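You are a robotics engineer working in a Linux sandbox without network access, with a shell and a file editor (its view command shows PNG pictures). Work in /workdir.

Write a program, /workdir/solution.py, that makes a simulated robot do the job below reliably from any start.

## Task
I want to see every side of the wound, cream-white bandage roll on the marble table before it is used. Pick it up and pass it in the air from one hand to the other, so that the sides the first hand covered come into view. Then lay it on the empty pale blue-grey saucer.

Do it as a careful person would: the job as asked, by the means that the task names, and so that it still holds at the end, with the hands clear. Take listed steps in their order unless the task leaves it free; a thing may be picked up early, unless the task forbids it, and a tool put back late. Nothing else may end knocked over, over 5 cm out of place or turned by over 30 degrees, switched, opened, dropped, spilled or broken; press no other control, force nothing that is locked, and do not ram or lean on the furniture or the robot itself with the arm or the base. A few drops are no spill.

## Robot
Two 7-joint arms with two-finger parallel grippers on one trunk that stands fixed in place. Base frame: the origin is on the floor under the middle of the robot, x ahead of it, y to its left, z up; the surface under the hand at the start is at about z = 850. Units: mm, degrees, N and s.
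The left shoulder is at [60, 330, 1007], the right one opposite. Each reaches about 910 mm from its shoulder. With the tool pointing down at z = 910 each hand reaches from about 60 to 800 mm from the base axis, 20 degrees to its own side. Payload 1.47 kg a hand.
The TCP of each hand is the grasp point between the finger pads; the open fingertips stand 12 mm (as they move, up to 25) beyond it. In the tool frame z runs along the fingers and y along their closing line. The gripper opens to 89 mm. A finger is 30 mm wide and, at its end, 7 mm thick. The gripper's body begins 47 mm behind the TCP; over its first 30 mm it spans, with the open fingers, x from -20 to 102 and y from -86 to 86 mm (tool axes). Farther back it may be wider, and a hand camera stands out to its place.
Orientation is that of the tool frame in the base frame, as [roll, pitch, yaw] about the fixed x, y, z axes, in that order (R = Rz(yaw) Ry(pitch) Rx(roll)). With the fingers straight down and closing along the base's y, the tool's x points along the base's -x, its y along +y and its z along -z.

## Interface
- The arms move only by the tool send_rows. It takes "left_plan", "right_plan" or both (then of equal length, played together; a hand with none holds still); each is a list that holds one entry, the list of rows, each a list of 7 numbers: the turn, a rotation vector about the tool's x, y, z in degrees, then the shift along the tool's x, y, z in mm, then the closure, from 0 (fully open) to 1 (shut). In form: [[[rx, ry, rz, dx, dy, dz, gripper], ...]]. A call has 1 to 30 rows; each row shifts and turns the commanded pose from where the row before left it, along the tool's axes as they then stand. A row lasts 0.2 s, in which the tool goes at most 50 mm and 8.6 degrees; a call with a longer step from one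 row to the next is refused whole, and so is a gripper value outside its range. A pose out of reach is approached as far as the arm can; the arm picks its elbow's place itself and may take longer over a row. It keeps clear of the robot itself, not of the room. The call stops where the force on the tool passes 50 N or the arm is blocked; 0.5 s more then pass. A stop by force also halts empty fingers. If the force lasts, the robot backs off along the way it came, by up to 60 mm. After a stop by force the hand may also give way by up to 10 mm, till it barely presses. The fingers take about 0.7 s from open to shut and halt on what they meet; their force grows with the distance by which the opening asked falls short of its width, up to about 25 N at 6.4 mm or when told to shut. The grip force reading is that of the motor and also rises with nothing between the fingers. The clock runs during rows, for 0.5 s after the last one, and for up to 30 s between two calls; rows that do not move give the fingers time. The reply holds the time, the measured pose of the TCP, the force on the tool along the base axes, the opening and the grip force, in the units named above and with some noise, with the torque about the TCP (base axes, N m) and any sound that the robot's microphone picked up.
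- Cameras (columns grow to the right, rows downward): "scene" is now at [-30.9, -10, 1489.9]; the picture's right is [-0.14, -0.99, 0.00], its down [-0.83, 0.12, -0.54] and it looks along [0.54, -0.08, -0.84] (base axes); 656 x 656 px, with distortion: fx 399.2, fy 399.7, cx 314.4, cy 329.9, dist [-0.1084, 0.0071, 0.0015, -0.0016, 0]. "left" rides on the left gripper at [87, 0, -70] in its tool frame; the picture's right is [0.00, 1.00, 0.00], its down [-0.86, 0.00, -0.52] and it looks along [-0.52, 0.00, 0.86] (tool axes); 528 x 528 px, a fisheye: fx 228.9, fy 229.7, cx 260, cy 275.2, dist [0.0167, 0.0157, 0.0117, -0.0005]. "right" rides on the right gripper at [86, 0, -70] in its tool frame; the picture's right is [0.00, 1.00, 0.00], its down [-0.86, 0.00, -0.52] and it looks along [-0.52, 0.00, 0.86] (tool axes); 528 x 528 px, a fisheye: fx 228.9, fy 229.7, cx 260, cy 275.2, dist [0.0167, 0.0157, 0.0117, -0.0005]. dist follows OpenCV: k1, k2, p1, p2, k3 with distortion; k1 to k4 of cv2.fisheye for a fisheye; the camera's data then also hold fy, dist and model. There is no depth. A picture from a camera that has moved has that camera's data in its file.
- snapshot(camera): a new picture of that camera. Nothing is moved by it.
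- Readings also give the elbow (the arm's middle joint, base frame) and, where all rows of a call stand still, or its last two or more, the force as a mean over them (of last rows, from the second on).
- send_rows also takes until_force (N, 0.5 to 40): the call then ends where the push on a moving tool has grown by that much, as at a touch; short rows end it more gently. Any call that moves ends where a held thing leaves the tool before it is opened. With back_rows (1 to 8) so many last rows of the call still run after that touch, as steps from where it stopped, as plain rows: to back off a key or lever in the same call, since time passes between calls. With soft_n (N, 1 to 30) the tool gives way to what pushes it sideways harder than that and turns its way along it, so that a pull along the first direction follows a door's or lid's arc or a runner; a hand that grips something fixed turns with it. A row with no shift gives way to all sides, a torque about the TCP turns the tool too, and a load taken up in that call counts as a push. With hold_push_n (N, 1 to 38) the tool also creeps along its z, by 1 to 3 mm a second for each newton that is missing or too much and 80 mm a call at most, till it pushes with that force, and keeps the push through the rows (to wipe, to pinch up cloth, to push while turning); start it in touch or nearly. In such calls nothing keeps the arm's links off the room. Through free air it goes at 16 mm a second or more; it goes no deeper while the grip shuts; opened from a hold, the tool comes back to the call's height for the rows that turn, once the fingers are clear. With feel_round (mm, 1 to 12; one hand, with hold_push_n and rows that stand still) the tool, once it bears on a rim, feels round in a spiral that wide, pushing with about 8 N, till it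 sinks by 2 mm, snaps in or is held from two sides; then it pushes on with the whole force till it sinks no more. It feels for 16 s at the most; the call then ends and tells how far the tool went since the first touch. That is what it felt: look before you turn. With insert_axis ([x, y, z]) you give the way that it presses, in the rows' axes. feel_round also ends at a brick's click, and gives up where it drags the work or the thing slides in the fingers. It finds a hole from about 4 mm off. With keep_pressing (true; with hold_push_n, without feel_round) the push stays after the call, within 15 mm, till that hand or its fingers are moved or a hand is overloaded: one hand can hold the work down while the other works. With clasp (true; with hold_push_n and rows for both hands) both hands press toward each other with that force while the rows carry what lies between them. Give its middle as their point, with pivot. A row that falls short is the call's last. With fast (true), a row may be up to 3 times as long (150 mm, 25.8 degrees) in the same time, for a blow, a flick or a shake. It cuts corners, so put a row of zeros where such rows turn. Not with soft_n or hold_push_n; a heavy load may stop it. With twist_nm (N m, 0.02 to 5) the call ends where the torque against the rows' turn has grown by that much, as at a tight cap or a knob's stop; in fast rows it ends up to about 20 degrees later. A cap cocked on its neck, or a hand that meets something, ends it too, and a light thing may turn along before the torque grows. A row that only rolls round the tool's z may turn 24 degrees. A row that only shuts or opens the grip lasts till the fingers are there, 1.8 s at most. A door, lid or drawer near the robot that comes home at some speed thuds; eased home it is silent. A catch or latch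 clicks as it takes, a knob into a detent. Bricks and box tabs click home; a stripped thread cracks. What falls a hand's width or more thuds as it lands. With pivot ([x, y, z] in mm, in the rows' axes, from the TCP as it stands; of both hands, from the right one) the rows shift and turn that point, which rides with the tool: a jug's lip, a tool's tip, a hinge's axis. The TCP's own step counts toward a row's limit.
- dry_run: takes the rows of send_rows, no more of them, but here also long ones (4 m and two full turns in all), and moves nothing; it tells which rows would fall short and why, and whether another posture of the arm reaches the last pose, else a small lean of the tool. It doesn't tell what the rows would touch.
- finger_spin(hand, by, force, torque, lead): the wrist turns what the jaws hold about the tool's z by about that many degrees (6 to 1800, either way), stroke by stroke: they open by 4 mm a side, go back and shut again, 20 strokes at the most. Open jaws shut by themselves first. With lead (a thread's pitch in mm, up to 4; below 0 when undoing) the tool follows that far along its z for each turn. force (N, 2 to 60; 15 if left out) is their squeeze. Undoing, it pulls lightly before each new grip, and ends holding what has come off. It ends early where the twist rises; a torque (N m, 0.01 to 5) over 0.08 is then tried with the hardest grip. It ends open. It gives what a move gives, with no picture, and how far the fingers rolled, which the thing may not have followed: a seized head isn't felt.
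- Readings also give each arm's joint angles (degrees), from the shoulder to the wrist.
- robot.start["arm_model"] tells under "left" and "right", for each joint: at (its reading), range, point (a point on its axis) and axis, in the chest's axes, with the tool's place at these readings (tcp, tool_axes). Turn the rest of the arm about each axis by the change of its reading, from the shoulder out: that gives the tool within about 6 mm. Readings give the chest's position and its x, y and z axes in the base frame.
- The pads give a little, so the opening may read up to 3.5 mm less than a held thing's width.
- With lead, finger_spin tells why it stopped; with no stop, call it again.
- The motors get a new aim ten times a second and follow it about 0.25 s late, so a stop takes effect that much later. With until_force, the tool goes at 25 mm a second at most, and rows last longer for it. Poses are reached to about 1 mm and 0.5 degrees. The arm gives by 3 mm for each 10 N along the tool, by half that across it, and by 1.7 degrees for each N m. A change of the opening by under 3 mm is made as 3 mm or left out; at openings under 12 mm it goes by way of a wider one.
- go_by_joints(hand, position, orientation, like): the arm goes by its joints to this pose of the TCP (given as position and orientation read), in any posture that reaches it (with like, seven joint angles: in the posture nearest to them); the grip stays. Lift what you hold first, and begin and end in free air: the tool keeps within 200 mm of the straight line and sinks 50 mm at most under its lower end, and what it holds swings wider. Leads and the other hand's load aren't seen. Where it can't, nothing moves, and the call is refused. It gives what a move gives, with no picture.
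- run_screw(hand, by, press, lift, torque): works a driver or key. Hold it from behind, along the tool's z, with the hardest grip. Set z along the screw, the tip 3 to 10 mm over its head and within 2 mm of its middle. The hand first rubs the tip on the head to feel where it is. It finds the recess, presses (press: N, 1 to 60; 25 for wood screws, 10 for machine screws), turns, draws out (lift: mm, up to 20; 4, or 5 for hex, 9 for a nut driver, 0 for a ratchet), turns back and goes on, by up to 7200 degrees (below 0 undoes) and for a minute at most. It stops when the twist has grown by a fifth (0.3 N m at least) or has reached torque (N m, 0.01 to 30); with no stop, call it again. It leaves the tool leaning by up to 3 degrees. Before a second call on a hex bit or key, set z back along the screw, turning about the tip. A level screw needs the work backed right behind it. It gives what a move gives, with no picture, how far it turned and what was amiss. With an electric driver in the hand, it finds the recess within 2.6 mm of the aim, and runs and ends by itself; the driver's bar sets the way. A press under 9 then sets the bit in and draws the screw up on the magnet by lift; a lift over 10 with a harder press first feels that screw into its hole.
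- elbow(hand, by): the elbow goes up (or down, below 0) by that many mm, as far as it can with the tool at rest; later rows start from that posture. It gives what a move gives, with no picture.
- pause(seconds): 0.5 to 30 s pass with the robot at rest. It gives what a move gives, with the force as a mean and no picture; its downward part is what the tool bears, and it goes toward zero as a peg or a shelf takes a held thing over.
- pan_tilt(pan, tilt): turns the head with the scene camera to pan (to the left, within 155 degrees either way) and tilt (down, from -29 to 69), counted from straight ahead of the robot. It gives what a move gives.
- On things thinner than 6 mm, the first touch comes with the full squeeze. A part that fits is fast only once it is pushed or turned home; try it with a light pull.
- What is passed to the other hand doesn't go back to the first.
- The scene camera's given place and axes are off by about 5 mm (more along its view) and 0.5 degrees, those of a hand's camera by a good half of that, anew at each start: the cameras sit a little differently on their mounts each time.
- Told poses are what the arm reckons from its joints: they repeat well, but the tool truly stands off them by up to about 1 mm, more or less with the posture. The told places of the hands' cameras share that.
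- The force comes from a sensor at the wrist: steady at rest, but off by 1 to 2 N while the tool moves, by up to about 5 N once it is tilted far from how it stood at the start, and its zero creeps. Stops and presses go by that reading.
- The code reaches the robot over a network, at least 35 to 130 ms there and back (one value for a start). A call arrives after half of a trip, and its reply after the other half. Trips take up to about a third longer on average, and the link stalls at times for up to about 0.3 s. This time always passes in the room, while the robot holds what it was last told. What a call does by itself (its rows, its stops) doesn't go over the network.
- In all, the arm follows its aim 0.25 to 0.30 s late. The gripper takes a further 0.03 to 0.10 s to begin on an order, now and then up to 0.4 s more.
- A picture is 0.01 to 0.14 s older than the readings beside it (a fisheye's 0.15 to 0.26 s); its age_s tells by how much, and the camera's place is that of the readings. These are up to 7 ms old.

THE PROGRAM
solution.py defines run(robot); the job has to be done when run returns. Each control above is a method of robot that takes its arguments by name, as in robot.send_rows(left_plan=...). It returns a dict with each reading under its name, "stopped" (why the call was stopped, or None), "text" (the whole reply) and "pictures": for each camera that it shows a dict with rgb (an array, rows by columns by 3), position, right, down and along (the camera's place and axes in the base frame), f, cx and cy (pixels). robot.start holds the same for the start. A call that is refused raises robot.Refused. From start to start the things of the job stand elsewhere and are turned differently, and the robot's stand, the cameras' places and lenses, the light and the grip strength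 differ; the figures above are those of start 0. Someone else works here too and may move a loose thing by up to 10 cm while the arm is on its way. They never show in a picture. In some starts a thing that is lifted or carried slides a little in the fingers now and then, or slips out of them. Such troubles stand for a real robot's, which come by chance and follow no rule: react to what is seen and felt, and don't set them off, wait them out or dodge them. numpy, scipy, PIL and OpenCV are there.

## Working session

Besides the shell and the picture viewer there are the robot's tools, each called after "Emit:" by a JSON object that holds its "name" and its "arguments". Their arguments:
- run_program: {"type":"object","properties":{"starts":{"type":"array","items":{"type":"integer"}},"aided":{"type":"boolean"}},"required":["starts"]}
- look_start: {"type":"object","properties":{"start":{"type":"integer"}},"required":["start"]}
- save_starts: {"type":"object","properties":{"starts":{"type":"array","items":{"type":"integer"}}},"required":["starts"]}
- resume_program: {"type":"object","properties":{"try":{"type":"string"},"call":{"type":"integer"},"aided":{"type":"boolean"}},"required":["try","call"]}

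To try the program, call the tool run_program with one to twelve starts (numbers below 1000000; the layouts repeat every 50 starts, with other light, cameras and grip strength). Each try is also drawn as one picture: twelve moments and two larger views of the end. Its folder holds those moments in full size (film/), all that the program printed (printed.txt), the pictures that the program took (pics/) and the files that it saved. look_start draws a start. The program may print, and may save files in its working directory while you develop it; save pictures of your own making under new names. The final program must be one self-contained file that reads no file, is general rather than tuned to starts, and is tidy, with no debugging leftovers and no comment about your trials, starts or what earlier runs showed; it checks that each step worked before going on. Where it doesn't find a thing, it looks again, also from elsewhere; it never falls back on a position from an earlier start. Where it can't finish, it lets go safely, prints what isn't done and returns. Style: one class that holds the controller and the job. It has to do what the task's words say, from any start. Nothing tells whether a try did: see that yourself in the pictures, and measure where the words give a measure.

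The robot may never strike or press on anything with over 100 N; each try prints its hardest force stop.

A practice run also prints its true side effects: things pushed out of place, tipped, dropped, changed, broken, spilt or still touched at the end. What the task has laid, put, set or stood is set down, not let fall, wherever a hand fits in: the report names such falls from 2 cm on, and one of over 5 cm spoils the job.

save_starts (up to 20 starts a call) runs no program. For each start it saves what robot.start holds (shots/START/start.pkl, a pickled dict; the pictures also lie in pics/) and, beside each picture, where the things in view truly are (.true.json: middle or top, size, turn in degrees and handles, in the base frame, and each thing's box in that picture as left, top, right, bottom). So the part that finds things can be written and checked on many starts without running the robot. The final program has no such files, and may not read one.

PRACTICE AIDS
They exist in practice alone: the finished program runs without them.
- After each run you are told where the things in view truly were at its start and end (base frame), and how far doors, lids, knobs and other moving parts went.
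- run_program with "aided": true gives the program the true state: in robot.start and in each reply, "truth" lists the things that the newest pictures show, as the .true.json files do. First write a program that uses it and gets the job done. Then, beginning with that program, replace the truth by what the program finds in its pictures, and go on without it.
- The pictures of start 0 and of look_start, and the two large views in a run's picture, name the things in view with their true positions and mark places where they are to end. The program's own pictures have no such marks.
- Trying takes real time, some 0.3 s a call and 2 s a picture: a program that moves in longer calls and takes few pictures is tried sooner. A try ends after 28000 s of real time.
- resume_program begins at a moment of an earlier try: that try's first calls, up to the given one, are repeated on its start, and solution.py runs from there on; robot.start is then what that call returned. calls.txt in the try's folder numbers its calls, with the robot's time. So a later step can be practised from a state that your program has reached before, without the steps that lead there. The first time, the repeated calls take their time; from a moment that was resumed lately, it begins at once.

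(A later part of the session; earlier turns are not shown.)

View /workdir/dev/rolls.png

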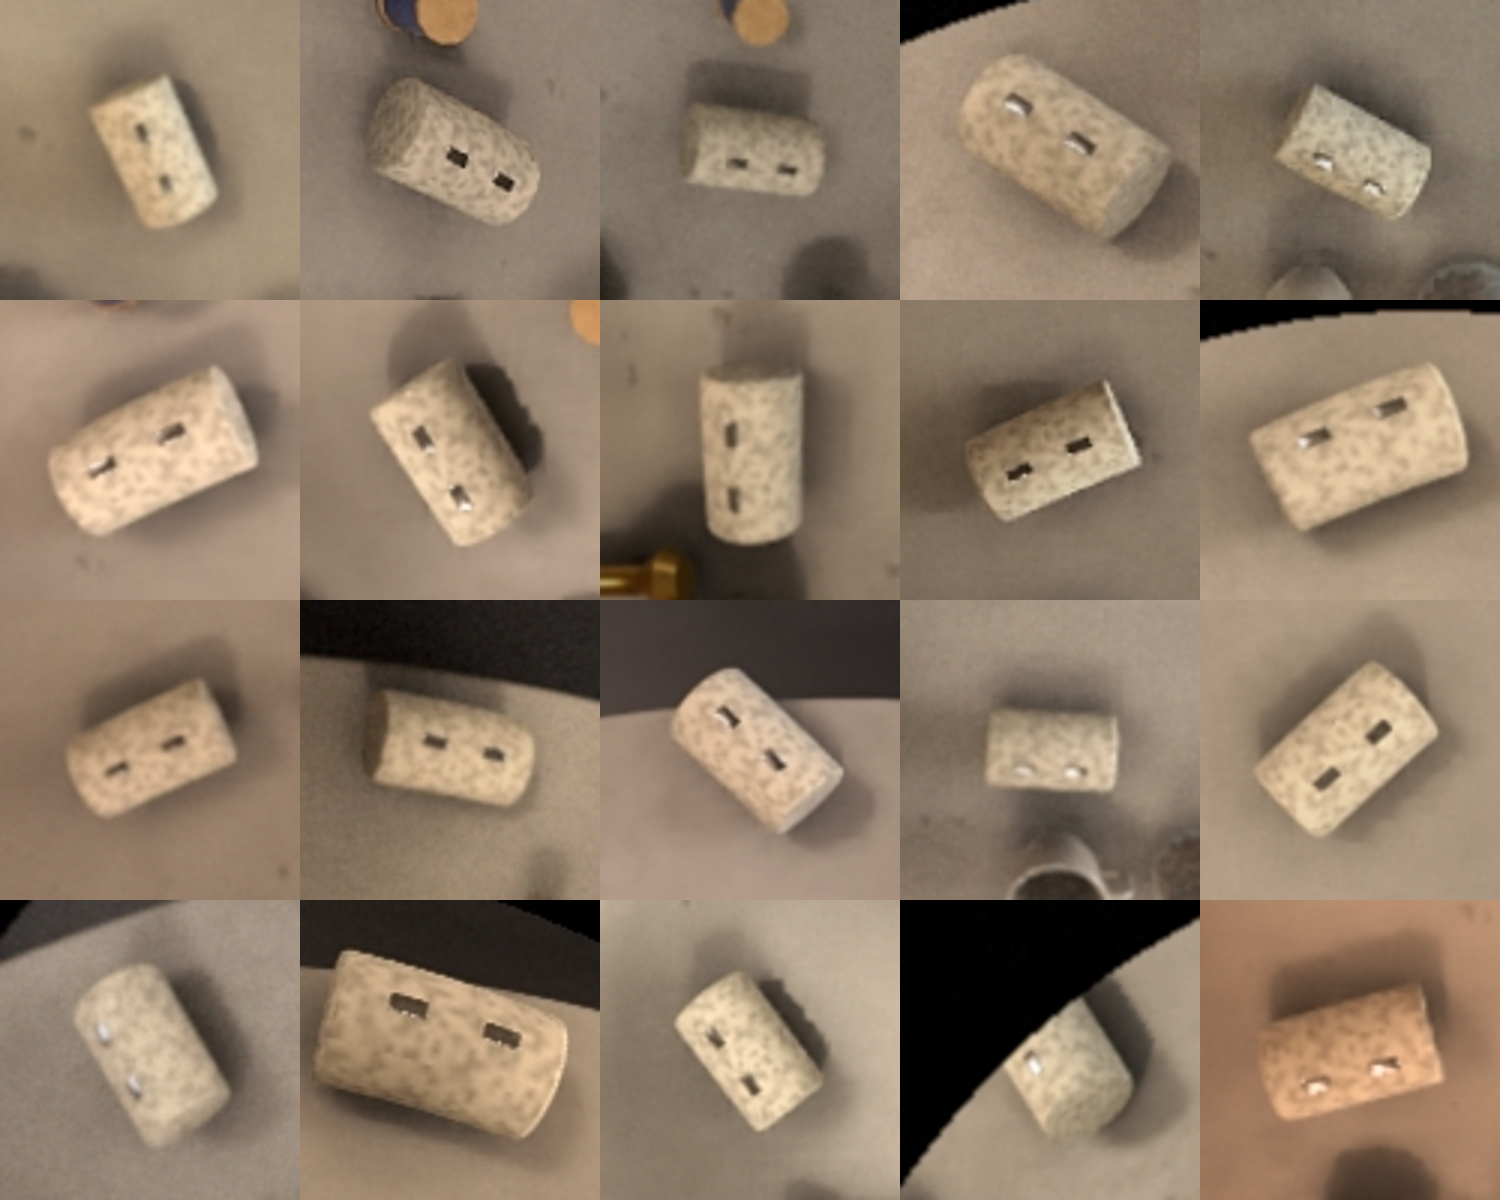

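```bash
cd /workdir; cat > dev/kin.py <<'E'
import numpy as np, pickle
from scipy.spatial.transform import Rotation as Rot
class Arm:
    def __init__(s,m,chest):
        s.q0=np.radians(m['at']); s.rng=np.radians(m['range']); s.P=np.array(m['point'])+chest
        s.A=np.array(m['axis']); s.A/=np.linalg.norm(s.A,axis=1)[:,None]
        s.p=np.array(m['tcp'])+chest; s.R=Rot.from_matrix(np.array(m['tool_axes']).T).as_matrix()
    def fk(s,q):
        R=np.eye(3); t=np.zeros(3); P=[];A=[]
        for i in range(7):
            P.append(R@s.P[i]+t); A.append(R@s.A[i])
            Ri=Rot.from_rotvec(s.A[i]*(q[i]-s.q0[i])).as_matrix()
            t=t+R@(s.P[i]-Ri@s.P[i]); R=R@Ri
        return R@s.p+t,R@s.R,np.array(P),np.array(A)
    def ik(s,p,R,q,it=60,up=0.0):
        q=q.copy()
        for k in range(it):
            p1,R1,P,A=s.fk(q)
            e=np.r_[(p-p1)/300,Rot.from_matrix(R@R1.T).as_rotvec()]
            J=np.vstack([np.cross(A,p1-P).T/300,A.T])
            Ji=J.T@np.linalg.inv(J@J.T+1e-4*np.eye(6))
            dq=Ji@e
            if up:
                g=np.r_[np.cross(A[:3],P[3]-P[:3])[:,2]/300,0,0,0,0]
                dq+=up*(np.eye(7)-Ji@J)@g*(k<it-8)
            q+=np.clip(dq,-.2,.2)
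            if np.abs(dq).max()<1e-4:break
        return q,np.linalg.norm(e)
def frame(z,x):
    z=np.array(z,float);z/=np.linalg.norm(z);x=np.array(x,float);x-=z*(x@z);x/=np.linalg.norm(x)
    return np.c_[x,np.cross(z,x),z]
def follow(a,q,p,R,up=0,n=30):
    p0,R0,_,_=a.fk(q); rv=Rot.from_matrix(R0.T@R).as_rotvec()
    for k in range(1,n+1):
        q,e=a.ik(p0+(p-p0)*k/n,R0@Rot.from_rotvec(rv*k/n).as_matrix(),q,it=14,up=up)
    return q,e
if __name__=='__main__':
    np.set_printoptions(precision=0,suppress=True,linewidth=200)
    for s in range(20):
        d=pickle.load(open(f'shots/{s}/start.pkl','rb'))
        print(s,np.array(d['left_position']),np.array(d['left_joint angles']),np.array(d['left_elbow']),'|',np.array(d['right_position']),np.array(d['right_joint angles']),np.array(d['right_elbow']))
    d=pickle.load(open('shots/0/start.pkl','rb'))
    a=Arm(d['arm_model']['left'],np.array(d['chest position']))
    for t in (0,20,40):
      for name,x in (('near',[-1,0,0]),('up',[0,0,1]),('far',[1,0,0])):
        q=a.q0
        yaw={'near':0,'up':90,'far':179}[name]
        q,e=follow(a,q,np.array([350,100,1050.]),Rot.from_euler('z',yaw,degrees=True).as_matrix()@frame([0,0,-1],[-1,0,0]))
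        tt=np.radians(t)
        q,e=follow(a,q,np.array([350,0,1030.]),frame([0,-np.cos(tt),-np.sin(tt)],x))
        print(t,name,np.degrees(q),a.fk(q)[2][3],a.fk(q)[2][5],round(e,3))
E
python3 dev/kin.py
```

```text
0 [ 368.  136. 1175.] [  66.  -21.  -25.  101.   -9.   98. -139.] [  56.  394. 1298.] | [ 343. -189. 1134.] [  63.  -34.  -24.  116.  -13.   95. -138.] [  24. -449. 1277.]
1 [ 388.   56. 1079.] [  44.  -10.   -4.  109.   -1.   81. -140.] [  62.  332. 1305.] | [ 326. -217. 1134.] [  64.  -40.  -24.  120.  -16.   97. -138.] [  12. -476. 1262.]
2 [ 319.   31. 1164.] [  41.  -13.    7.   98.    2.   95. -132.] [  44.  335. 1304.] | [ 327. -215. 1166.] [  65.  -37.  -24.  112.  -15.  102. -138.] [  21. -466. 1269.]
3 [ 501.   80. 1097.] [   7.    7.   24.   88.   -3.   86. -148.] [ 138.  298. 1292.] | [ 397. -237. 1080.] [  77.  -39.  -43.  121.  -25.   90. -139.] [  59. -488. 1260.]
4 [ 328.  327. 1135.] [  60.  -51.  -31.  121.  -24.  105. -146.] [ -15.  516. 1227.] | [ 461.  -37. 1115.] [  25.    5.   12.   87.   -1.   88. -143.] [ 124. -288. 1295.]
5 [ 388.  361. 1090.] [-60. -39.  37. 122.  22.  91. 151.] [  10.  182. 1260.] | [ 392.    1. 1178.] [  37.    2.    8.   79.   -0.   99. -135.] [ 107. -285. 1297.]
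6 [ 358.  294. 1102.] [-54. -48.  36. 123.  26.  98. 156.] [ -26.  157. 1234.] | [ 389.  -47. 1121.] [  37.   -8.    4.  100.    0.   88. -140.] [  68. -320. 1304.]
7 [ 410.  215. 1090.] [  85.  -37.  -47.  116.  -26.   90. -136.] [  85.  480. 1263.] | [ 352. -172. 1108.] [  68.  -33.  -28.  119.  -14.   90. -136.] [  38. -449. 1279.]
8 [ 392.    6. 1148.] [  37.   -1.    7.   88.    0.   93. -136.] [  95.  295. 1301.] | [ 340. -314. 1167.] [  70.  -48.  -33.  112.  -26.  109. -142.] [  21. -517. 1235.]
9 [ 489.   30. 1105.] [  17.   11.   21.   82.   -4.   88. -142.] [ 152.  282. 1286.] | [ 333. -321. 1158.] [  70.  -52.  -33.  115.  -27.  110. -141.] [  19. -530. 1224.]
10 [ 361.  389. 1150.] [-49. -35.  24. 114.  13.  98. 153.] [  -7.  219. 1275.] | [ 320.   12. 1174.] [  48.   -6.    4.   89.    0.   97. -128.] [  72. -311. 1304.]
11 [ 317.  -51. 1148.] [  50.   -2.    6.   89.    0.   93. -124.] [  85.  292. 1301.] | [ 402. -460. 1114.] [-75. -30.  39. 113.  18.  91. 141.] [  63. -215. 1282.]
12 [ 386.   64. 1161.] [  31.   -8.    7.   94.    1.   94. -142.] [  65.  319. 1304.] | [ 314. -234. 1148.] [  63.  -42.  -24.  118.  -16.  101. -138.] [   6. -484. 1255.]
13 [ 319.  227. 1166.] [  59.  -38.  -21.  114.  -13.  102. -141.] [   2.  463. 1267.] | [ 386.  -65. 1089.] [  39.  -11.    0.  109.    0.   82. -141.] [  55. -333. 1305.]
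14 [ 344.  187. 1124.] [  68.  -35.  -27.  118.  -15.   94. -136.] [  34.  461. 1273.] | [ 360. -154. 1088.] [  62.  -28.  -24.  121.  -11.   85. -138.] [  34. -425. 1288.]
15 [ 359.  519. 1086.] [-49. -25.  13. 120.   5.  84. 142.] [  19.  266. 1295.] | [ 387.   67. 1077.] [  45.    7.    6.   90.   -1.   83. -129.] [ 118. -264. 1291.]
16 [ 389.   40. 1052.] [  36.   -8.    5.  112.    1.   76. -139.] [  66.  320. 1304.] | [ 324. -220. 1177.] [  69.  -39.  -26.  111.  -16.  104. -136.] [  29. -474. 1265.]
17 [ 391.  -24. 1152.] [  42.    4.    5.   82.   -0.   94. -133.] [ 110.  278. 1296.] | [ 304. -454. 1074.] [-57. -44.  19. 133.  13.  89. 137.] [ -17. -182. 1254.]
18 [ 463.  470. 1103.] [-58. -12.  34. 105.   7.  85. 155.] [  76.  299. 1303.] | [ 463.   18. 1087.] [  32.   11.   10.   83.   -2.   86. -138.] [ 147. -264. 1284.]
19 [ 403.  227. 1089.] [  54.  -27.  -29.  119.  -13.   85. -151.] [  26.  420. 1289.] | [ 384.  -74. 1122.] [  38.  -12.   -0.  104.    0.   88. -142.] [  54. -335. 1305.]
0 near [ 109.  -87.  -80.  162.   23.   -1. -193.] [ 203.  590. 1032.] [ 276.  247. 1047.] 0.0
0 up [ 107.  -74.  -73.  155.   71.   10. -139.] [ 190.  580. 1104.] [ 301.  247. 1088.] 0.0
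0 far [ 76. -25. -54. 154.  98.  59. -55.] [  79.  431. 1286.] [ 307.  247. 1092.] 0.0
20 near [ 101.  -59.  -63.  157.   28.   10. -175.] [ 152.  556. 1177.] [ 274.  234. 1109.] 0.0
20 up [  92.  -45.  -54.  153.   62.   21. -110.] [ 109.  515. 1235.] [ 279.  223. 1139.] 0.0
20 far [ 66. -29. -34. 151.  80.  41. -30.] [  44.  437. 1284.] [ 284.  219. 1150.] 0.0
40 near [  86.  -39.  -45.  149.   23.   27. -158.] [  87.  486. 1259.] [ 279.  207. 1167.] 0.0
40 up [ 71. -31. -32. 147.  42.  33. -82.] [  50.  446. 1281.] [ 275.  196. 1180.] 0.0
40 far [ 55. -27. -17. 146.  53.  39.   0.] [  22.  411. 1291.] [ 274.  189. 1188.] 0.0
```

```bash
cd /workdir; cat > solution.py <<'E'
import numpy as np, time
from scipy.spatial.transform import Rotation as Rot
def frame(z,x):
    z=np.array(z,float);z/=np.linalg.norm(z);x=np.array(x,float);x-=z*(x@z);x/=np.linalg.norm(x)
    return np.c_[x,np.cross(z,x),z]
def down(yaw): return Rot.from_euler('z',yaw,degrees=True).as_matrix()@frame([0,0,-1],[-1,0,0])
class J:
    def __init__(s,robot):
        s.r=robot; s.last=robot.start; s.grip={'left':0,'right':0}
    def pose(s,h): return np.array(s.last[h+'_position']),Rot.from_euler('xyz',s.last[h+'_orientation'],degrees=True).as_matrix()
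    def show(s,tag,h):
        l=s.last
        print(tag,h,'t',l['t'],l['stopped'],l[h+'_position'],l[h+'_orientation'],'F',l[h+'_force'],'w',l[h+'_grip_width'],l[h+'_grasp_force'],'q',l[h+'_joint angles'],'el',l[h+'_elbow'],list(l.get('pictures',{})))
        for t in l.get('truth',[]):
            if t['name']=='bandage roll': print('     ',t)
    def move(s,h,p,R,step=40,**kw):
        p0,R0=s.pose(h); p=np.array(p,float)
        rv=Rot.from_matrix(R0.T@R).as_rotvec()
        n=int(max(np.ceil(np.linalg.norm(p-p0)/step),np.ceil(np.degrees(np.linalg.norm(rv))/8),1))
        rows=[]
        for k in range(n):
            Rk=R0@Rot.from_rotvec(rv*k/n).as_matrix()
            rows.append([*np.degrees(rv/n).tolist(),*(Rk.T@(p-p0)/n).tolist(),s.grip[h]])
        s.last=s.r.send_rows(**{h+'_plan':[rows]},**kw)
        s.show('move',h)
        p1,R1=s.pose(h); print('     err',np.round(p1-p,1),np.round(np.degrees(Rot.from_matrix(R1.T@R).magnitude()),1))
    def close(s,h,g,n=3,**kw):
        s.grip[h]=g
        s.last=s.r.send_rows(**{h+'_plan':[[[0,0,0,0,0,0,g]]*n]},**kw); s.show('grip',h)
def run(robot):
    j=J(robot)
    T={t['name']:t for t in robot.start['truth']}
    c=np.array(T['bandage roll']['centre']); yaw=T['bandage roll']['yaw']; sa=np.array(T['salad saucer']['centre'])
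    y=(yaw+90+20)%180-20
    j.move('left',c+[0,0,200],down(y))
    print(j.last['text'])
    print(robot.dry_run(left_plan=[[[0,0,0,0,0,100,0],[0,0,0,-900,0,0,0]]]))
    j.move('left',c+[0,0,120],down(y))
    j.move('left',c+[0,0,60],down(y))
    j.move('left',c+[0,0,2],down(y),until_force=8)
    j.close('left',1)
    j.move('left',c+[0,0,60],down(y))
    j.move('left',[340,100,1020],down(90))
    H=np.array([340,0,1020.]); t=np.radians(20)
    Rg=frame([0,-np.cos(t),-np.sin(t)],[0,0,1]); Rr=frame([0,np.cos(t),-np.sin(t)],[1,0,0])
    j.move('right',[340,-250,1100],down(-90))
    j.move('right',[340,-250,1100],down(-179))
    j.move('left',H,Rg)
    j.move('right',H-Rr[:,2]*150,Rr)
    robot.snapshot(camera='left')
    j.move('right',H-Rr[:,2]*70,Rr)
    j.move('right',H,Rr,until_force=6)
    j.close('right',1); j.show('','left')
    j.close('left',0); j.show('','right')
    j.move('left',H-Rg[:,2]*150,Rg)
    j.move('right',[340,-100,1020],down(-120))
    j.move('right',sa+[0,0,120],down(-90))
    j.move('right',sa+[0,0,45],down(-90))
    j.move('right',sa+[0,0,5],down(-90),step=3,until_force=3)
    j.close('right',0.3)
    j.move('right',sa+[0,0,160],down(-90))
    print(j.last['text'])
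E
```

```text
(no output)
```

Emit:
{"name": "run_program", "arguments": {"starts": [0], "aided": true}}

```text
start 0: the program ran to its end; ended at 45 s after 24 calls; force stops 0; side effects: none; picture: runs/002_start0/film.png
truly, at the start (base frame, mm): bandage roll middle [363.0, 142.0, 873.0], turned 24.0 degrees; salad saucer middle [364.0, -224.0, 860.0], turned 164.0 degrees; brass pestle middle [487.0, -65.0, 869.0], turned 0.0 degrees; espresso cup middle [520.0, 240.0, 879.0], turned 90.0 degrees; green olive middle [564.0, -191.0, 863.0], turned 144.0 degrees; walnut middle [541.0, -299.0, 868.0], turned 60.0 degrees; green olive middle [572.0, -165.0, 863.0], turned 47.0 degrees; brass mortar middle [560.0, 40.0, 901.0], turned 90.0 degrees; green olive middle [584.0, -214.0, 863.0], turned -164.0 degrees; olive dish middle [590.0, -185.0, 858.0], turned 90.0 degrees; green olive middle [602.0, -194.0, 863.0], turned -56.0 degrees; almond cup middle [530.0, 330.0, 900.0], turned 90.0 degrees; walnut middle [572.0, -331.0, 868.0], turned -129.0 degrees; green olive middle [608.0, -169.0, 863.0], turned 4.0 degrees; walnut middle [595.0, -299.0, 868.0], turned 165.0 degrees; walnut dish middle [570.0, -330.0, 858.0], turned 90.0 degrees
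truly, at the end (base frame, mm): bandage roll middle [363.0, -225.0, 884.0], turned 90.0 degrees; salad saucer middle [364.0, -224.0, 860.0], turned 164.0 degrees; brass pestle middle [487.0, -65.0, 869.0], turned 0.0 degrees; walnut middle [541.0, -299.0, 868.0], turned 60.0 degrees; green olive middle [564.0, -191.0, 863.0], turned 144.0 degrees; green olive middle [572.0, -165.0, 863.0], turned 47.0 degrees; green olive middle [584.0, -214.0, 863.0], turned -164.0 degrees; espresso cup middle [520.0, 240.0, 879.0], turned 90.0 degrees; walnut middle [572.0, -331.0, 868.0], turned -129.0 degrees; olive dish middle [590.0, -185.0, 858.0], turned 90.0 degrees; walnut dish middle [570.0, -330.0, 858.0], turned 90.0 degrees; green olive middle [602.0, -194.0, 863.0], turned -56.0 degrees; walnut middle [595.0, -299.0, 868.0], turned 165.0 degrees; green olive middle [608.0, -169.0, 863.0], turned 4.0 degrees; walnut middle [575.0, -371.0, 868.0], turned -176.0 degrees; brass mortar middle [560.0, 40.0, 901.0], turned 90.0 degrees
bandage roll', 'centre': [363.0, -224.0, 981.0], 'size': [75.0, 46.0, 46.0], 'yaw': 90.0, 'tilt': 137, 'foot_top_z': [948.0, 1013.0]}
     err [-0.4  0.8 -1.1] 0.5
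move right t 39.1 None [364.2, -225.2, 906.4] [-179.9, 0.1, 89.7] F [0.2, -0.1, 0.5] w 44.9 25.1 q [35.1, -25.7, -15.6, 151.2, -8.4, 54.0, -63.8] el [1.9, -387.9, 1293.2] []
      {'name': 'bandage roll', 'centre': [364.0, -226.0, 908.0], 'size': [75.0, 46.0, 46.0], 'yaw': 90.0, 'tilt': 138, 'foot_top_z': [876.0, 941.0]}
     err [ 0.2 -1.2  1.4] 0.3
move right t 41.6 stopped in row 9 (right hand): the force on the tool changed by as much as was asked; the commanded pose now lies on the row's line, as far along as the tool got [364.3, -224.4, 883.4] [179.7, 0.3, 90.2] F [0.5, -0.3, 1.0] w 44.9 24.4 q [35.1, -23.2, -15.9, 153.5, -8.7, 49.0, -64.1] el [12.1, -381.9, 1295.9] []
      {'name': 'bandage roll', 'centre': [364.0, -225.0, 885.0], 'size': [75.0, 46.0, 46.0], 'yaw': 90.0, 'tilt': 138, 'foot_top_z': [853.0, 918.0]}
     err [ 0.3 -0.4 18.4] 0.5
grip right t 43.0 None [364.2, -224.4, 883.4] [179.7, 0.3, 90.3] F [-0.1, 0.0, 0.0] w 62.7 0.0 q [35.1, -23.2, -15.9, 153.5, -8.7, 49.0, -64.1] el [12.1, -381.9, 1295.9] []
      {'name': 'bandage roll', 'centre': [363.0, -225.0, 884.0], 'size': [75.0, 46.0, 46.0], 'yaw': 90.0, 'tilt': 137, 'foot_top_z': [851.0, 917.0]}
move right t 44.7 None [364.1, -223.8, 1020.7] [-179.9, -0.1, 89.8] F [0.1, -0.3, -0.1] w 62.7 0.0 q [35.0, -31.5, -12.7, 136.3, -6.7, 74.8, -64.0] el [-23.0, -402.0, 1282.8] []
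      {'name': 'bandage roll', 'centre': [363.0, -225.0, 884.0], 'size': [75.0, 46.0, 46.0], 'yaw': 90.0, 'tilt': 137, 'foot_top_z': [851.0, 917.0]}
     err [0.1 0.2 0.7] 0.2
t: 44.7
left_position: [341.2, 141.2, 1070.5]
left_orientation: [179.7, -70.2, -89.9]
left_force: [0.1, 0.3, -0.2]
left_wrist_torque: [-0.05, 0.01, 0.07]
left_grip_width: 88.7
left_grasp_force: 0.0
left_joint angles: [55.1, -58.2, -48.2, 156.7, 35.5, 50.4, -93.4]
left_elbow: [-40.0, 541.8, 1191.1]
right_position: [364.1, -223.8, 1020.7]
right_orientation: [-179.9, -0.1, 89.8]
right_force: [0.1, -0.3, -0.1]
right_wrist_torque: [0.04, 0.0, 0.0]
right_grip_width: 62.7
right_grasp_force: 0.0
right_joint angles: [35.0, -31.5, -12.7, 136.3, -6.7, 74.8, -64.0]
right_elbow: [-23.0, -402.0, 1282.8]
right joints allow a turn about the tool's z of: [320.0, -180.0]
chest position: [0.1, 0.0, 1007.0]
chest axes: [[1.0, 0.0, -0.0001], [0.0, 1.0, 0.0], [0.0001, 0.0, 1.0]]
head pan, tilt: [-8.0, 57.2]
```

```bash
cd /workdir; ls runs/002_start0 runs/002_start0/*/ | head -60; cut -c1-330 runs/002_start0/printed.txt | head -95
```

```text
runs/002_start0:
calls.txt
film
film.png
pics
printed.txt
solution.py

runs/002_start0/film/:
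00_0s.png
01_5s.png
02_5s.png
03_11s.png
04_16s.png
05_22s.png
06_22s.png
07_29s.png
08_37s.png
09_43s.png
10_43s.png
11_45s.png

runs/002_start0/pics/:
000_left.json
000_left.png
000_right.json
000_right.png
000_scene.json
000_scene.png
017_left.json
017_left.png
move left t 3.6 None [363.2, 141.7, 1073.6] [-179.9, 0.0, -66.1] F [0.1, 0.0, -0.2] w 88.7 0.2 q [44.3, -24.2, -9.9, 122.6, -4.2, 81.2, -30.2] el [14.0, 387.1, 1295.0] []
      {'name': 'bandage roll', 'centre': [363.0, 142.0, 873.0], 'size': [75.0, 46.0, 46.0], 'yaw': 24.0, 'tilt': 0, 'foot_top_z': [850.0, 896.0]}
     err [ 0.2 -0.3  0.6] 0.1
t: 3.6
left_position: [363.2, 141.7, 1073.6]
left_orientation: [-179.9, 0.0, -66.1]
left_force: [0.1, 0.0, -0.2]
left_wrist_torque: [-0.01, 0.01, 0.0]
left_grip_width: 88.7
left_grasp_force: 0.2
left_joint angles: [44.3, -24.2, -9.9, 122.6, -4.2, 81.2, -30.2]
left_elbow: [14.0, 387.1, 1295.0]
right_position: [343.1, -188.8, 1134.1]
right_orientation: [180.0, 0.0, -180.0]
right_force: [0.2, -0.3, -0.1]
right_wrist_torque: [0.04, 0.03, 0.0]
right_grip_width: 88.7
right_grasp_force: 0.0
right_joint angles: [63.3, -33.6, -24.2, 116.4, -13.1, 94.7, -138.3]
right_elbow: [24.1, -449.0, 1277.0]
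left joints allow a turn about the tool's z of: [210.0, -220.0]
chest position: [0.1, -0.1, 1007.0]
chest axes: [[1.0, 0.0, -0.0001], [0.0, 1.0, 0.0001], [0.0001, -0.0001, 1.0]]
head pan, tilt: [-8.0, 57.2]
{'stopped': None, 'text': 'every row is in reach', 'every row is in reach': '', 'truth': [{'name': 'bandage roll', 'centre': [363.0, 142.0, 873.0], 'size': [75.0, 46.0, 46.0], 'yaw': 24.0, 'tilt': 0, 'foot_top_z': [850.0, 896.0]}, {'name': 'salad saucer', 'centre': [364.0, -224.0, 860.0], 'size': [124.0, 124.0, 20.0], 'yaw': 164
move left t 5.0 None [363.2, 142.4, 991.8] [180.0, 0.1, -66.0] F [-0.3, 0.0, -0.1] w 88.7 0.0 q [43.4, -23.3, -10.2, 135.2, -4.4, 67.9, -30.2] el [16.8, 384.1, 1296.9] []
      {'name': 'bandage roll', 'centre': [363.0, 142.0, 873.0], 'size': [75.0, 46.0, 46.0], 'yaw': 24.0, 'tilt': 0, 'foot_top_z': [850.0, 896.0]}
     err [ 0.2  0.4 -1.2] 0.1
move left t 6.1 None [362.6, 141.4, 934.1] [-179.9, 0.0, -66.0] F [0.3, 0.8, 0.2] w 88.7 0.0 q [43.0, -20.1, -10.4, 142.4, -4.3, 57.4, -30.4] el [28.1, 372.8, 1299.9] []
      {'name': 'bandage roll', 'centre': [363.0, 142.0, 873.0], 'size': [75.0, 46.0, 46.0], 'yaw': 24.0, 'tilt': 0, 'foot_top_z': [850.0, 896.0]}
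     err [-0.4 -0.6  1.1] 0.1
move left t 9.1 None [362.7, 142.3, 874.3] [179.8, -0.3, -66.0] F [-0.3, 0.2, 0.0] w 88.7 0.0 q [42.8, -14.3, -11.2, 148.1, -3.3, 45.8, -31.7] el [50.1, 352.9, 1304.1] []
      {'name': 'bandage roll', 'centre': [363.0, 142.0, 873.0], 'size': [75.0, 46.0, 46.0], 'yaw': 24.0, 'tilt': 0, 'foot_top_z': [850.0, 896.0]}
     err [-0.3  0.3 -0.7] 0.4
grip left t 10.5 None [362.8, 142.3, 874.7] [179.8, -0.3, -66.0] F [-0.2, 0.0, 0.0] w 75.1 24.3 q [42.8, -14.4, -11.1, 148.2, -3.4, 45.8, -31.6] el [50.1, 352.9, 1304.1] []
      {'name': 'bandage roll', 'centre': [362.0, 141.0, 873.0], 'size': [75.0, 46.0, 46.0], 'yaw': 23.0, 'tilt': 2, 'foot_top_z': [849.0, 897.0]}
move left t 11.6 None [362.8, 141.5, 932.7] [-179.9, 0.0, -66.0] F [-0.2, 0.0, -1.1] w 75.1 24.9 q [42.3, -19.9, -9.7, 142.5, -4.1, 57.2, -30.7] el [28.1, 370.9, 1300.1] []
      {'name': 'bandage roll', 'centre': [362.0, 141.0, 931.0], 'size': [75.0, 46.0, 46.0], 'yaw': 23.0, 'tilt': 2, 'foot_top_z': [907.0, 955.0]}
     err [-0.2 -0.5 -0.3] 0.1
move left t 13.0 None [340.8, 99.4, 1020.4] [-179.9, -0.1, -90.0] F [-0.1, 0.3, -0.3] w 75.1 24.5 q [50.7, -22.8, -9.6, 130.2, -3.9, 72.2, -47.0] el [25.1, 385.9, 1297.1] []
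      {'name': 'bandage roll', 'centre': [340.0, 99.0, 1018.0], 'size': [75.0, 46.0, 46.0], 'yaw': 0.0, 'tilt': 2, 'foot_top_z': [995.0, 1042.0]}
     err [ 0.8 -0.6  0.4] 0.1
move right t 16.0 None [339.6, -250.3, 1100.8] [-179.9, -0.2, 89.9] F [0.0, 0.0, 0.3] w 88.7 0.2 q [35.6, -37.0, -13.1, 126.4, -7.6, 89.9, -64.8] el [-43.1, -419.1, 1272.0] []
      {'name': 'bandage roll', 'centre': [340.0, 99.0, 1018.0], 'size': [75.0, 46.0, 46.0], 'yaw': 0.0, 'tilt': 2, 'foot_top_z': [994.0, 1042.0]}
     err [-0.4 -0.3  0.8] 0.2
move right t 19.1 None [339.7, -249.4, 1099.2] [179.8, 0.0, 0.9] F [-0.1, 0.2, 0.3] w 88.7 0.0 q [13.1, -35.8, 2.0, 127.0, 1.0, 88.9, 13.9] el [-65.9, -358.0, 1275.0] []
      {'name': 'bandage roll', 'centre': [340.0, 99.0, 1018.0], 'size': [75.0, 46.0, 46.0], 'yaw': 0.0, 'tilt': 2, 'foot_top_z': [994.0, 1042.0]}
     err [-0.3  0.6 -0.8] 0.2
move left t 21.7 None [339.5, -0.2, 1019.1] [179.6, -69.7, -89.6] F [-0.5, -0.1, -0.2] w 75.1 24.3 q [94.7, -48.6, -55.0, 155.7, 60.9, 16.6, -110.1] el [118.9, 525.9, 1223.1] []
      {'name': 'bandage roll', 'centre': [339.0, -3.0, 1019.0], 'size': [75.0, 46.0, 46.0], 'yaw': 0.0, 'tilt': 68, 'foot_top_z': [989.0, 1050.0]}
     err [-0.5 -0.2 -0.9] 0.3
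move right t 24.1 None [340.4, -141.6, 1071.9] [-110.1, 0.0, -0.2] F [-0.2, 0.2, 0.4] w 88.7 0.1 q [28.4, -41.7, -28.3, 154.0, 56.8, 68.3, -19.4] el [-68.9, -427.9, 1257.1] []
      {'name': 'bandage roll', 'centre': [339.0, -3.0, 1020.0], 'size': [75.0, 46.0, 46.0], 'yaw': 0.0, 'tilt': 67, 'foot_top_z': [989.0, 1050.0]}
     err [ 0.4 -0.6  0.6] 0.2
move right t 25.5 None [339.4, -65.1, 1044.3] [-110.2, -0.1, 0.3] F [0.1, -0.1, 0.2] w 88.7 0.1 q [37.0, -35.0, -20.4, 155.6, 71.7, 57.1, -25.5] el [-30.8, -421.1, 1274.8] []
      {'name': 'bandage roll', 'centre': [339.0, -2.0, 1020.0], 'size': [75.0, 46.0, 46.0], 'yaw': 0.0, 'tilt': 67, 'foot_top_z': [989.0, 1050.0]}
     err [-0.6  0.7  0.4] 0.4
move right t 29.0 None [339.9, -0.3, 1019.2] [-109.6, -0.2, -0.2] F [0.3, 0.2, 0.3] w 88.7 0.0 q [44.1, -25.2, -14.6, 153.0, 88.0, 50.0, -34.1] el [13.1, -393.9, 1294.0] []
      {'name': 'bandage roll', 'centre': [339.0, -2.0, 1020.0], 'size': [75.0, 46.0, 46.0], 'yaw': 0.0, 'tilt': 67, 'foot_top_z': [989.0, 1050.0]}
     err [-0.1 -0.3 -0.8] 0.5
grip right t 30.6 None [339.9, -0.4, 1019.4] [-109.6, -0.1, -0.2] F [0.3, -0.2, 0.2] w 44.9 25.1 q [44.1, -25.2, -14.6, 153.0, 88.0, 50.0, -34.1] el [13.1, -393.9, 1294.0] []
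      {'name': 'bandage roll', 'centre': [339.0, -2.0, 1020.0], 'size': [75.0, 46.0, 46.0], 'yaw': 0.0, 'tilt': 67, 'foot_top_z': [989.0, 1050.0]}
 left t 30.6 None [339.8, -0.1, 1019.3] [179.7, -69.6, -89.7] F [-0.1, 0.3, -0.9] w 75.1 23.8 q [94.5, -48.5, -54.9, 155.6, 60.7, 16.7, -110.0] el [119.2, 525.0, 1224.0] []
      {'name': 'bandage roll', 'centre': [339.0, -2.0, 1020.0], 'size': [75.0, 46.0, 46.0], 'yaw': 0.0, 'tilt': 67, 'foot_top_z': [989.0, 1050.0]}
grip left t 32.0 None [338.9, 0.1, 1019.3] [179.7, -69.6, -89.7] F [-0.1, 0.1, 0.0] w 88.7 0.0 q [94.4, -48.6, -54.7, 155.8, 60.7, 16.6, -109.9] el [118.0, 526.0, 1224.0] []
      {'name': 'bandage roll', 'centre': [339.0, -2.0, 1019.0], 'size': [75.0, 46.0, 46.0], 'yaw': 0.0, 'tilt': 67, 'foot_top_z': [989.0, 1050.0]}
 right t 32.0 None [339.9, -0.4, 1019.3] [-109.6, -0.1, -0.2] F [0.2, 0.1, 0.3] w 44.9 24.3 q [44.1, -25.2, -14.6, 153.0, 88.0, 50.0, -34.1] el [13.1, -393.9, 1294.0] []
      {'name': 'bandage roll', 'centre': [339.0, -2.0, 1019.0], 'size': [75.0, 46.0, 46.0], 'yaw': 0.0, 'tilt': 67, 'foot_top_z': [989.0, 1050.0]}
move left t 33.5 None [341.1, 141.0, 1070.4] [179.7, -70.2, -89.9] F [-0.1, 0.2, 0.1] w 88.7 0.0 q [55.1, -58.2, -48.2, 156.8, 35.5, 50.4, -93.4] el [-40.0, 541.8, 1191.1] []
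      {'name': 'bandage roll', 'centre': [339.0, -2.0, 1020.0], 'size': [75.0, 46.0, 46.0], 'yaw': 0.0, 'tilt': 67, 'foot_top_z': [989.0, 1050.0]}
     err [ 1.1  0.  -0.9] 0.3
move right t 36.6 None [340.4, -100.8, 1020.9] [179.8, 0.2, 60.2] F [-0.1, 0.2, -0.1] w 44.9 25.0 q [35.6, -22.5, 3.2, 130.1, 1.1, 72.5, -21.9] el [6.2, -364.8, 1298.0] []
      {'name': 'bandage roll', 'centre': [340.0, -102.0, 1023.0], 'size': [75.0, 46.0, 46.0], 'yaw': 60.0, 'tilt': 138, 'foot_top_z': [990.0, 1055.0]}
     err [ 0.4 -0.8  0.9] 0.3
move right t 38.0 None [363.6, -223.2, 978.9] [-179.7, -0.4, 89.9] F [-0.4, 0.2, 0.4] w 44.9 25.1 q [35.7, -30.7, -14.4, 142.4, -7.4, 67.8, -63.7] el [-18.0, -402.0, 1285.0] []
      {'name': 'bandage roll', 'centre': [363.0, -224.0, 981.0], 'size': [75.0, 46.0, 46.0], 'yaw': 90.0, 'tilt': 137, 'foot_top_z': [948.0, 1013.0]}
     err [-0.4  0.8 -1.1] 0.5
move right t 39.1 None [364.2, -225.2, 906.4] [-179.9, 0.1, 89.7] F [0.2, -0.1, 0.5] w 44.9 25.1 q [35.1, -25.7, -15.6, 151.2, -8.4, 54.0, -63.8] el [1.9, -387.9, 1293.2] []
      {'name': 'bandage roll', 'centre': [364.0, -226.0, 908.0], 'size': [75.0, 46.0, 46.0], 'yaw': 90.0, 'tilt': 138, 'foot_top_z': [876.0, 941.0]}
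     err [ 0.2 -1.2  1.4] 0.3
move right t 41.6 stopped in row 9 (right hand): the force on the tool changed by as much as was asked; the commanded pose now lies on the row's line, as far along as the tool got [364.3, -224.4, 883.4] [179.7, 0.3, 90.2] F [0.5, -0.3, 1.0] w 44.9 24.4 q [35.1, -23.2, -15.9, 153.5, -8.7, 49.0, -64.1] el [12.1, -381.9, 1295.9] []
      {'name': 'bandage roll', 'centre': [364.0, -225.0, 885.0], 'size': [75.0, 46.0, 46.0], 'yaw': 90.0, 'tilt': 138, 'foot_top_z': [853.0, 918.0]}
     err [ 0.3 -0.4 18.4] 0.5
grip right t 43.0 None [364.2, -224.4, 883.4] [179.7, 0.3, 90.3] F [-0.1, 0.0, 0.0] w 62.7 0.0 q [35.1, -23.2, -15.9, 153.5, -8.7, 49.0, -64.1] el [12.1, -381.9, 1295.9] []
      {'name': 'bandage roll', 'centre': [363.0, -225.0, 884.0], 'size': [75.0, 46.0, 46.0], 'yaw': 90.0, 'tilt': 137, 'foot_top_z': [851.0, 917.0]}
move right t 44.7 None [364.1, -223.8, 1020.7] [-179.9, -0.1, 89.8] F [0.1, -0.3, -0.1] w 62.7 0.0 q [35.0, -31.5, -12.7, 136.3, -6.7, 74.8, -64.0] el [-23.0, -402.0, 1282.8] []
      {'name': 'bandage roll', 'centre': [363.0, -225.0, 884.0], 'size': [75.0, 46.0, 46.0], 'yaw': 90.0, 'tilt': 137, 'foot_top_z': [851.0, 917.0]}
     err [0.1 0.2 0.7] 0.2
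t: 44.7
left_position: [341.2, 141.2, 1070.5]
left_orientation: [179.7, -70.2, -89.9]
left_force: [0.1, 0.3, -0.2]
left_wrist_torque: [-0.05, 0.01, 0.07]
left_grip_width: 88.7
left_grasp_force: 0.0
```

View /workdir/runs/002_start0/film.png

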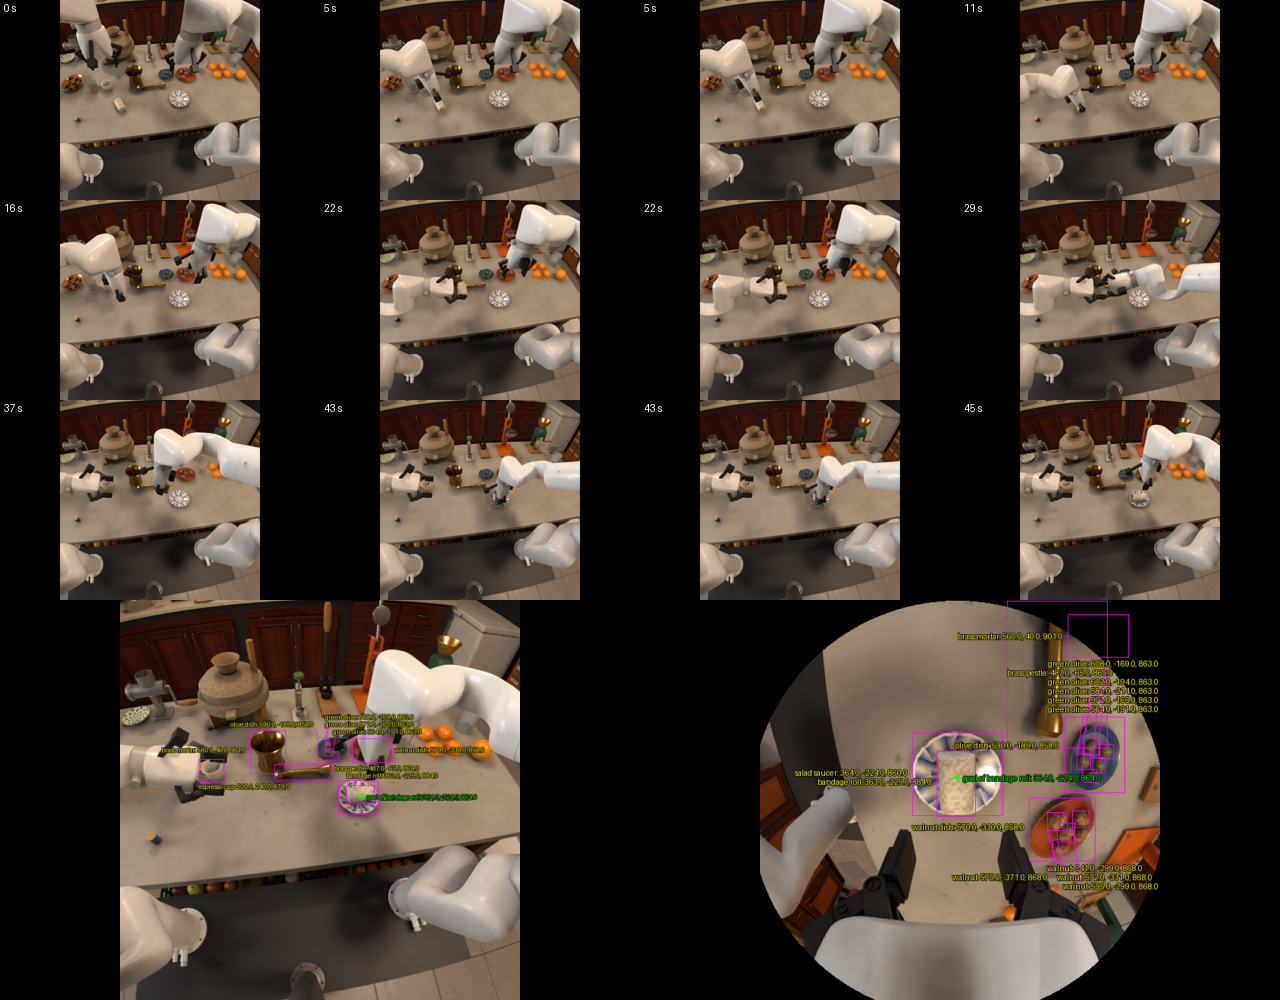

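```bash
cd /workdir; cat runs/002_start0/calls.txt | head -8; python3 -c "
from PIL import Image
im=Image.new('RGB',(528+656,656))
im.paste(Image.open('runs/002_start0/pics/017_left.png'),(0,0))
im.paste(Image.open('runs/002_start0/film/07_29s.png'),(528,0))
im.save('dev/a.png')"
```

```text
1 3.6 s send_rows
2 3.8 s dry_run
3 5.0 s send_rows
4 6.1 s send_rows
5 9.1 s send_rows
6 10.5 s send_rows
7 11.6 s send_rows
8 13.0 s send_rows
```

View /workdir/dev/a.png

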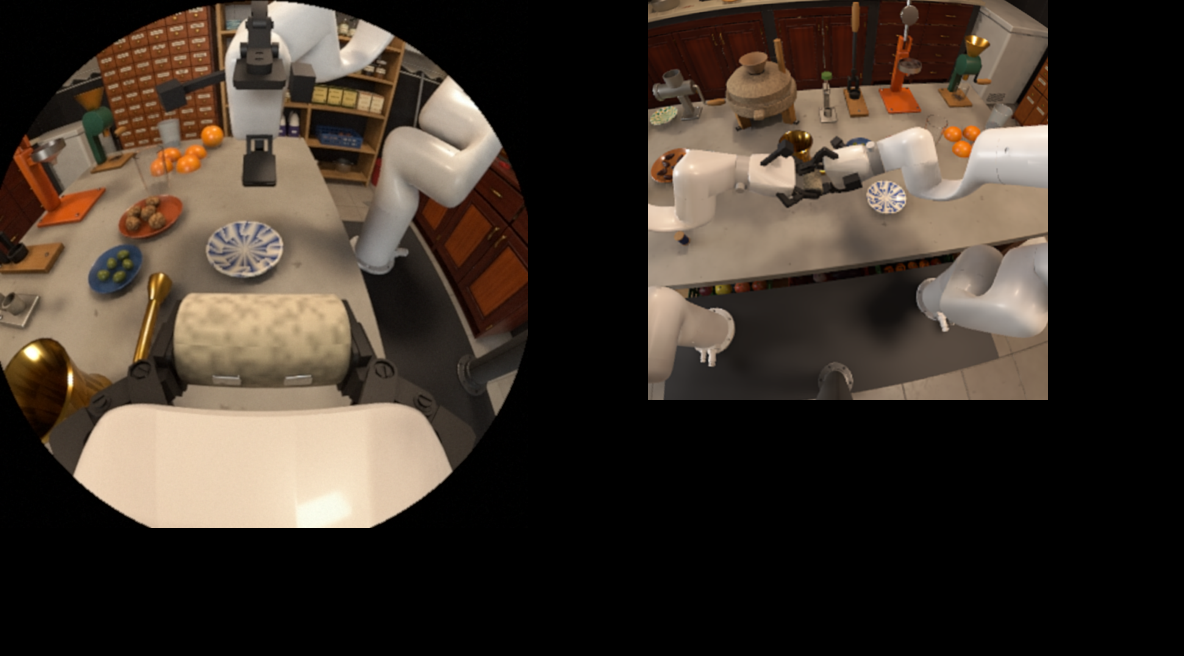

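```bash
cd /workdir; cp solution.py dev/explore1.py; python3 - <<'E'
src=open('dev/explore1.py').read()
src=src[:src.index('def run(')]+'''
def eul(R): return Rot.from_matrix(R).as_euler('xyz',degrees=True).tolist()
def run(robot):
    j=J(robot)
    for h,s in (('left',1),('right',-1)):
        j.show('start',h)
    order=sorted((('left',1),('right',-1)),key=lambda a:-a[1]*j.pose(a[0])[0][1])
    for h,s in order:
        try:
            j.last=robot.go_by_joints(hand=h,position=[330,260*s,1120],orientation=eul(down(90*s)),like=[50,-42,-20,125,-12,95,-65])
            j.show('joints',h); print(j.last['text'][:200])
        except robot.Refused as e: print('refused',e)
    j.last=robot.pan_tilt(pan=0,tilt=60); print(list(j.last.get('pictures',{})))
    for c in ('scene','left','right'): robot.snapshot(camera=c)
    if robot.start['left_position'][0]>388:
        j.move('left',[330,-30,1120],down(90))
        j.move('right',[330,-330,1120],down(-90))
        j.move('left',[330,-60,1130],frame([0,-1,0],[0,0,1])@Rot.from_euler('y',31,degrees=True).as_matrix()) if 0 else None
        t=np.radians(-10)
        j.move('left',[330,-40,1090],frame([0,-np.cos(t),-np.sin(t)],[0,0,1]))
        j.move('right',[330,-200,1070],down(-90))
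        for g in (0,0.3,0.5):
            j.close('right',g); robot.snapshot(camera='left')
'''
open('solution.py','w').write(src)
E
```

```text
(no output)
```

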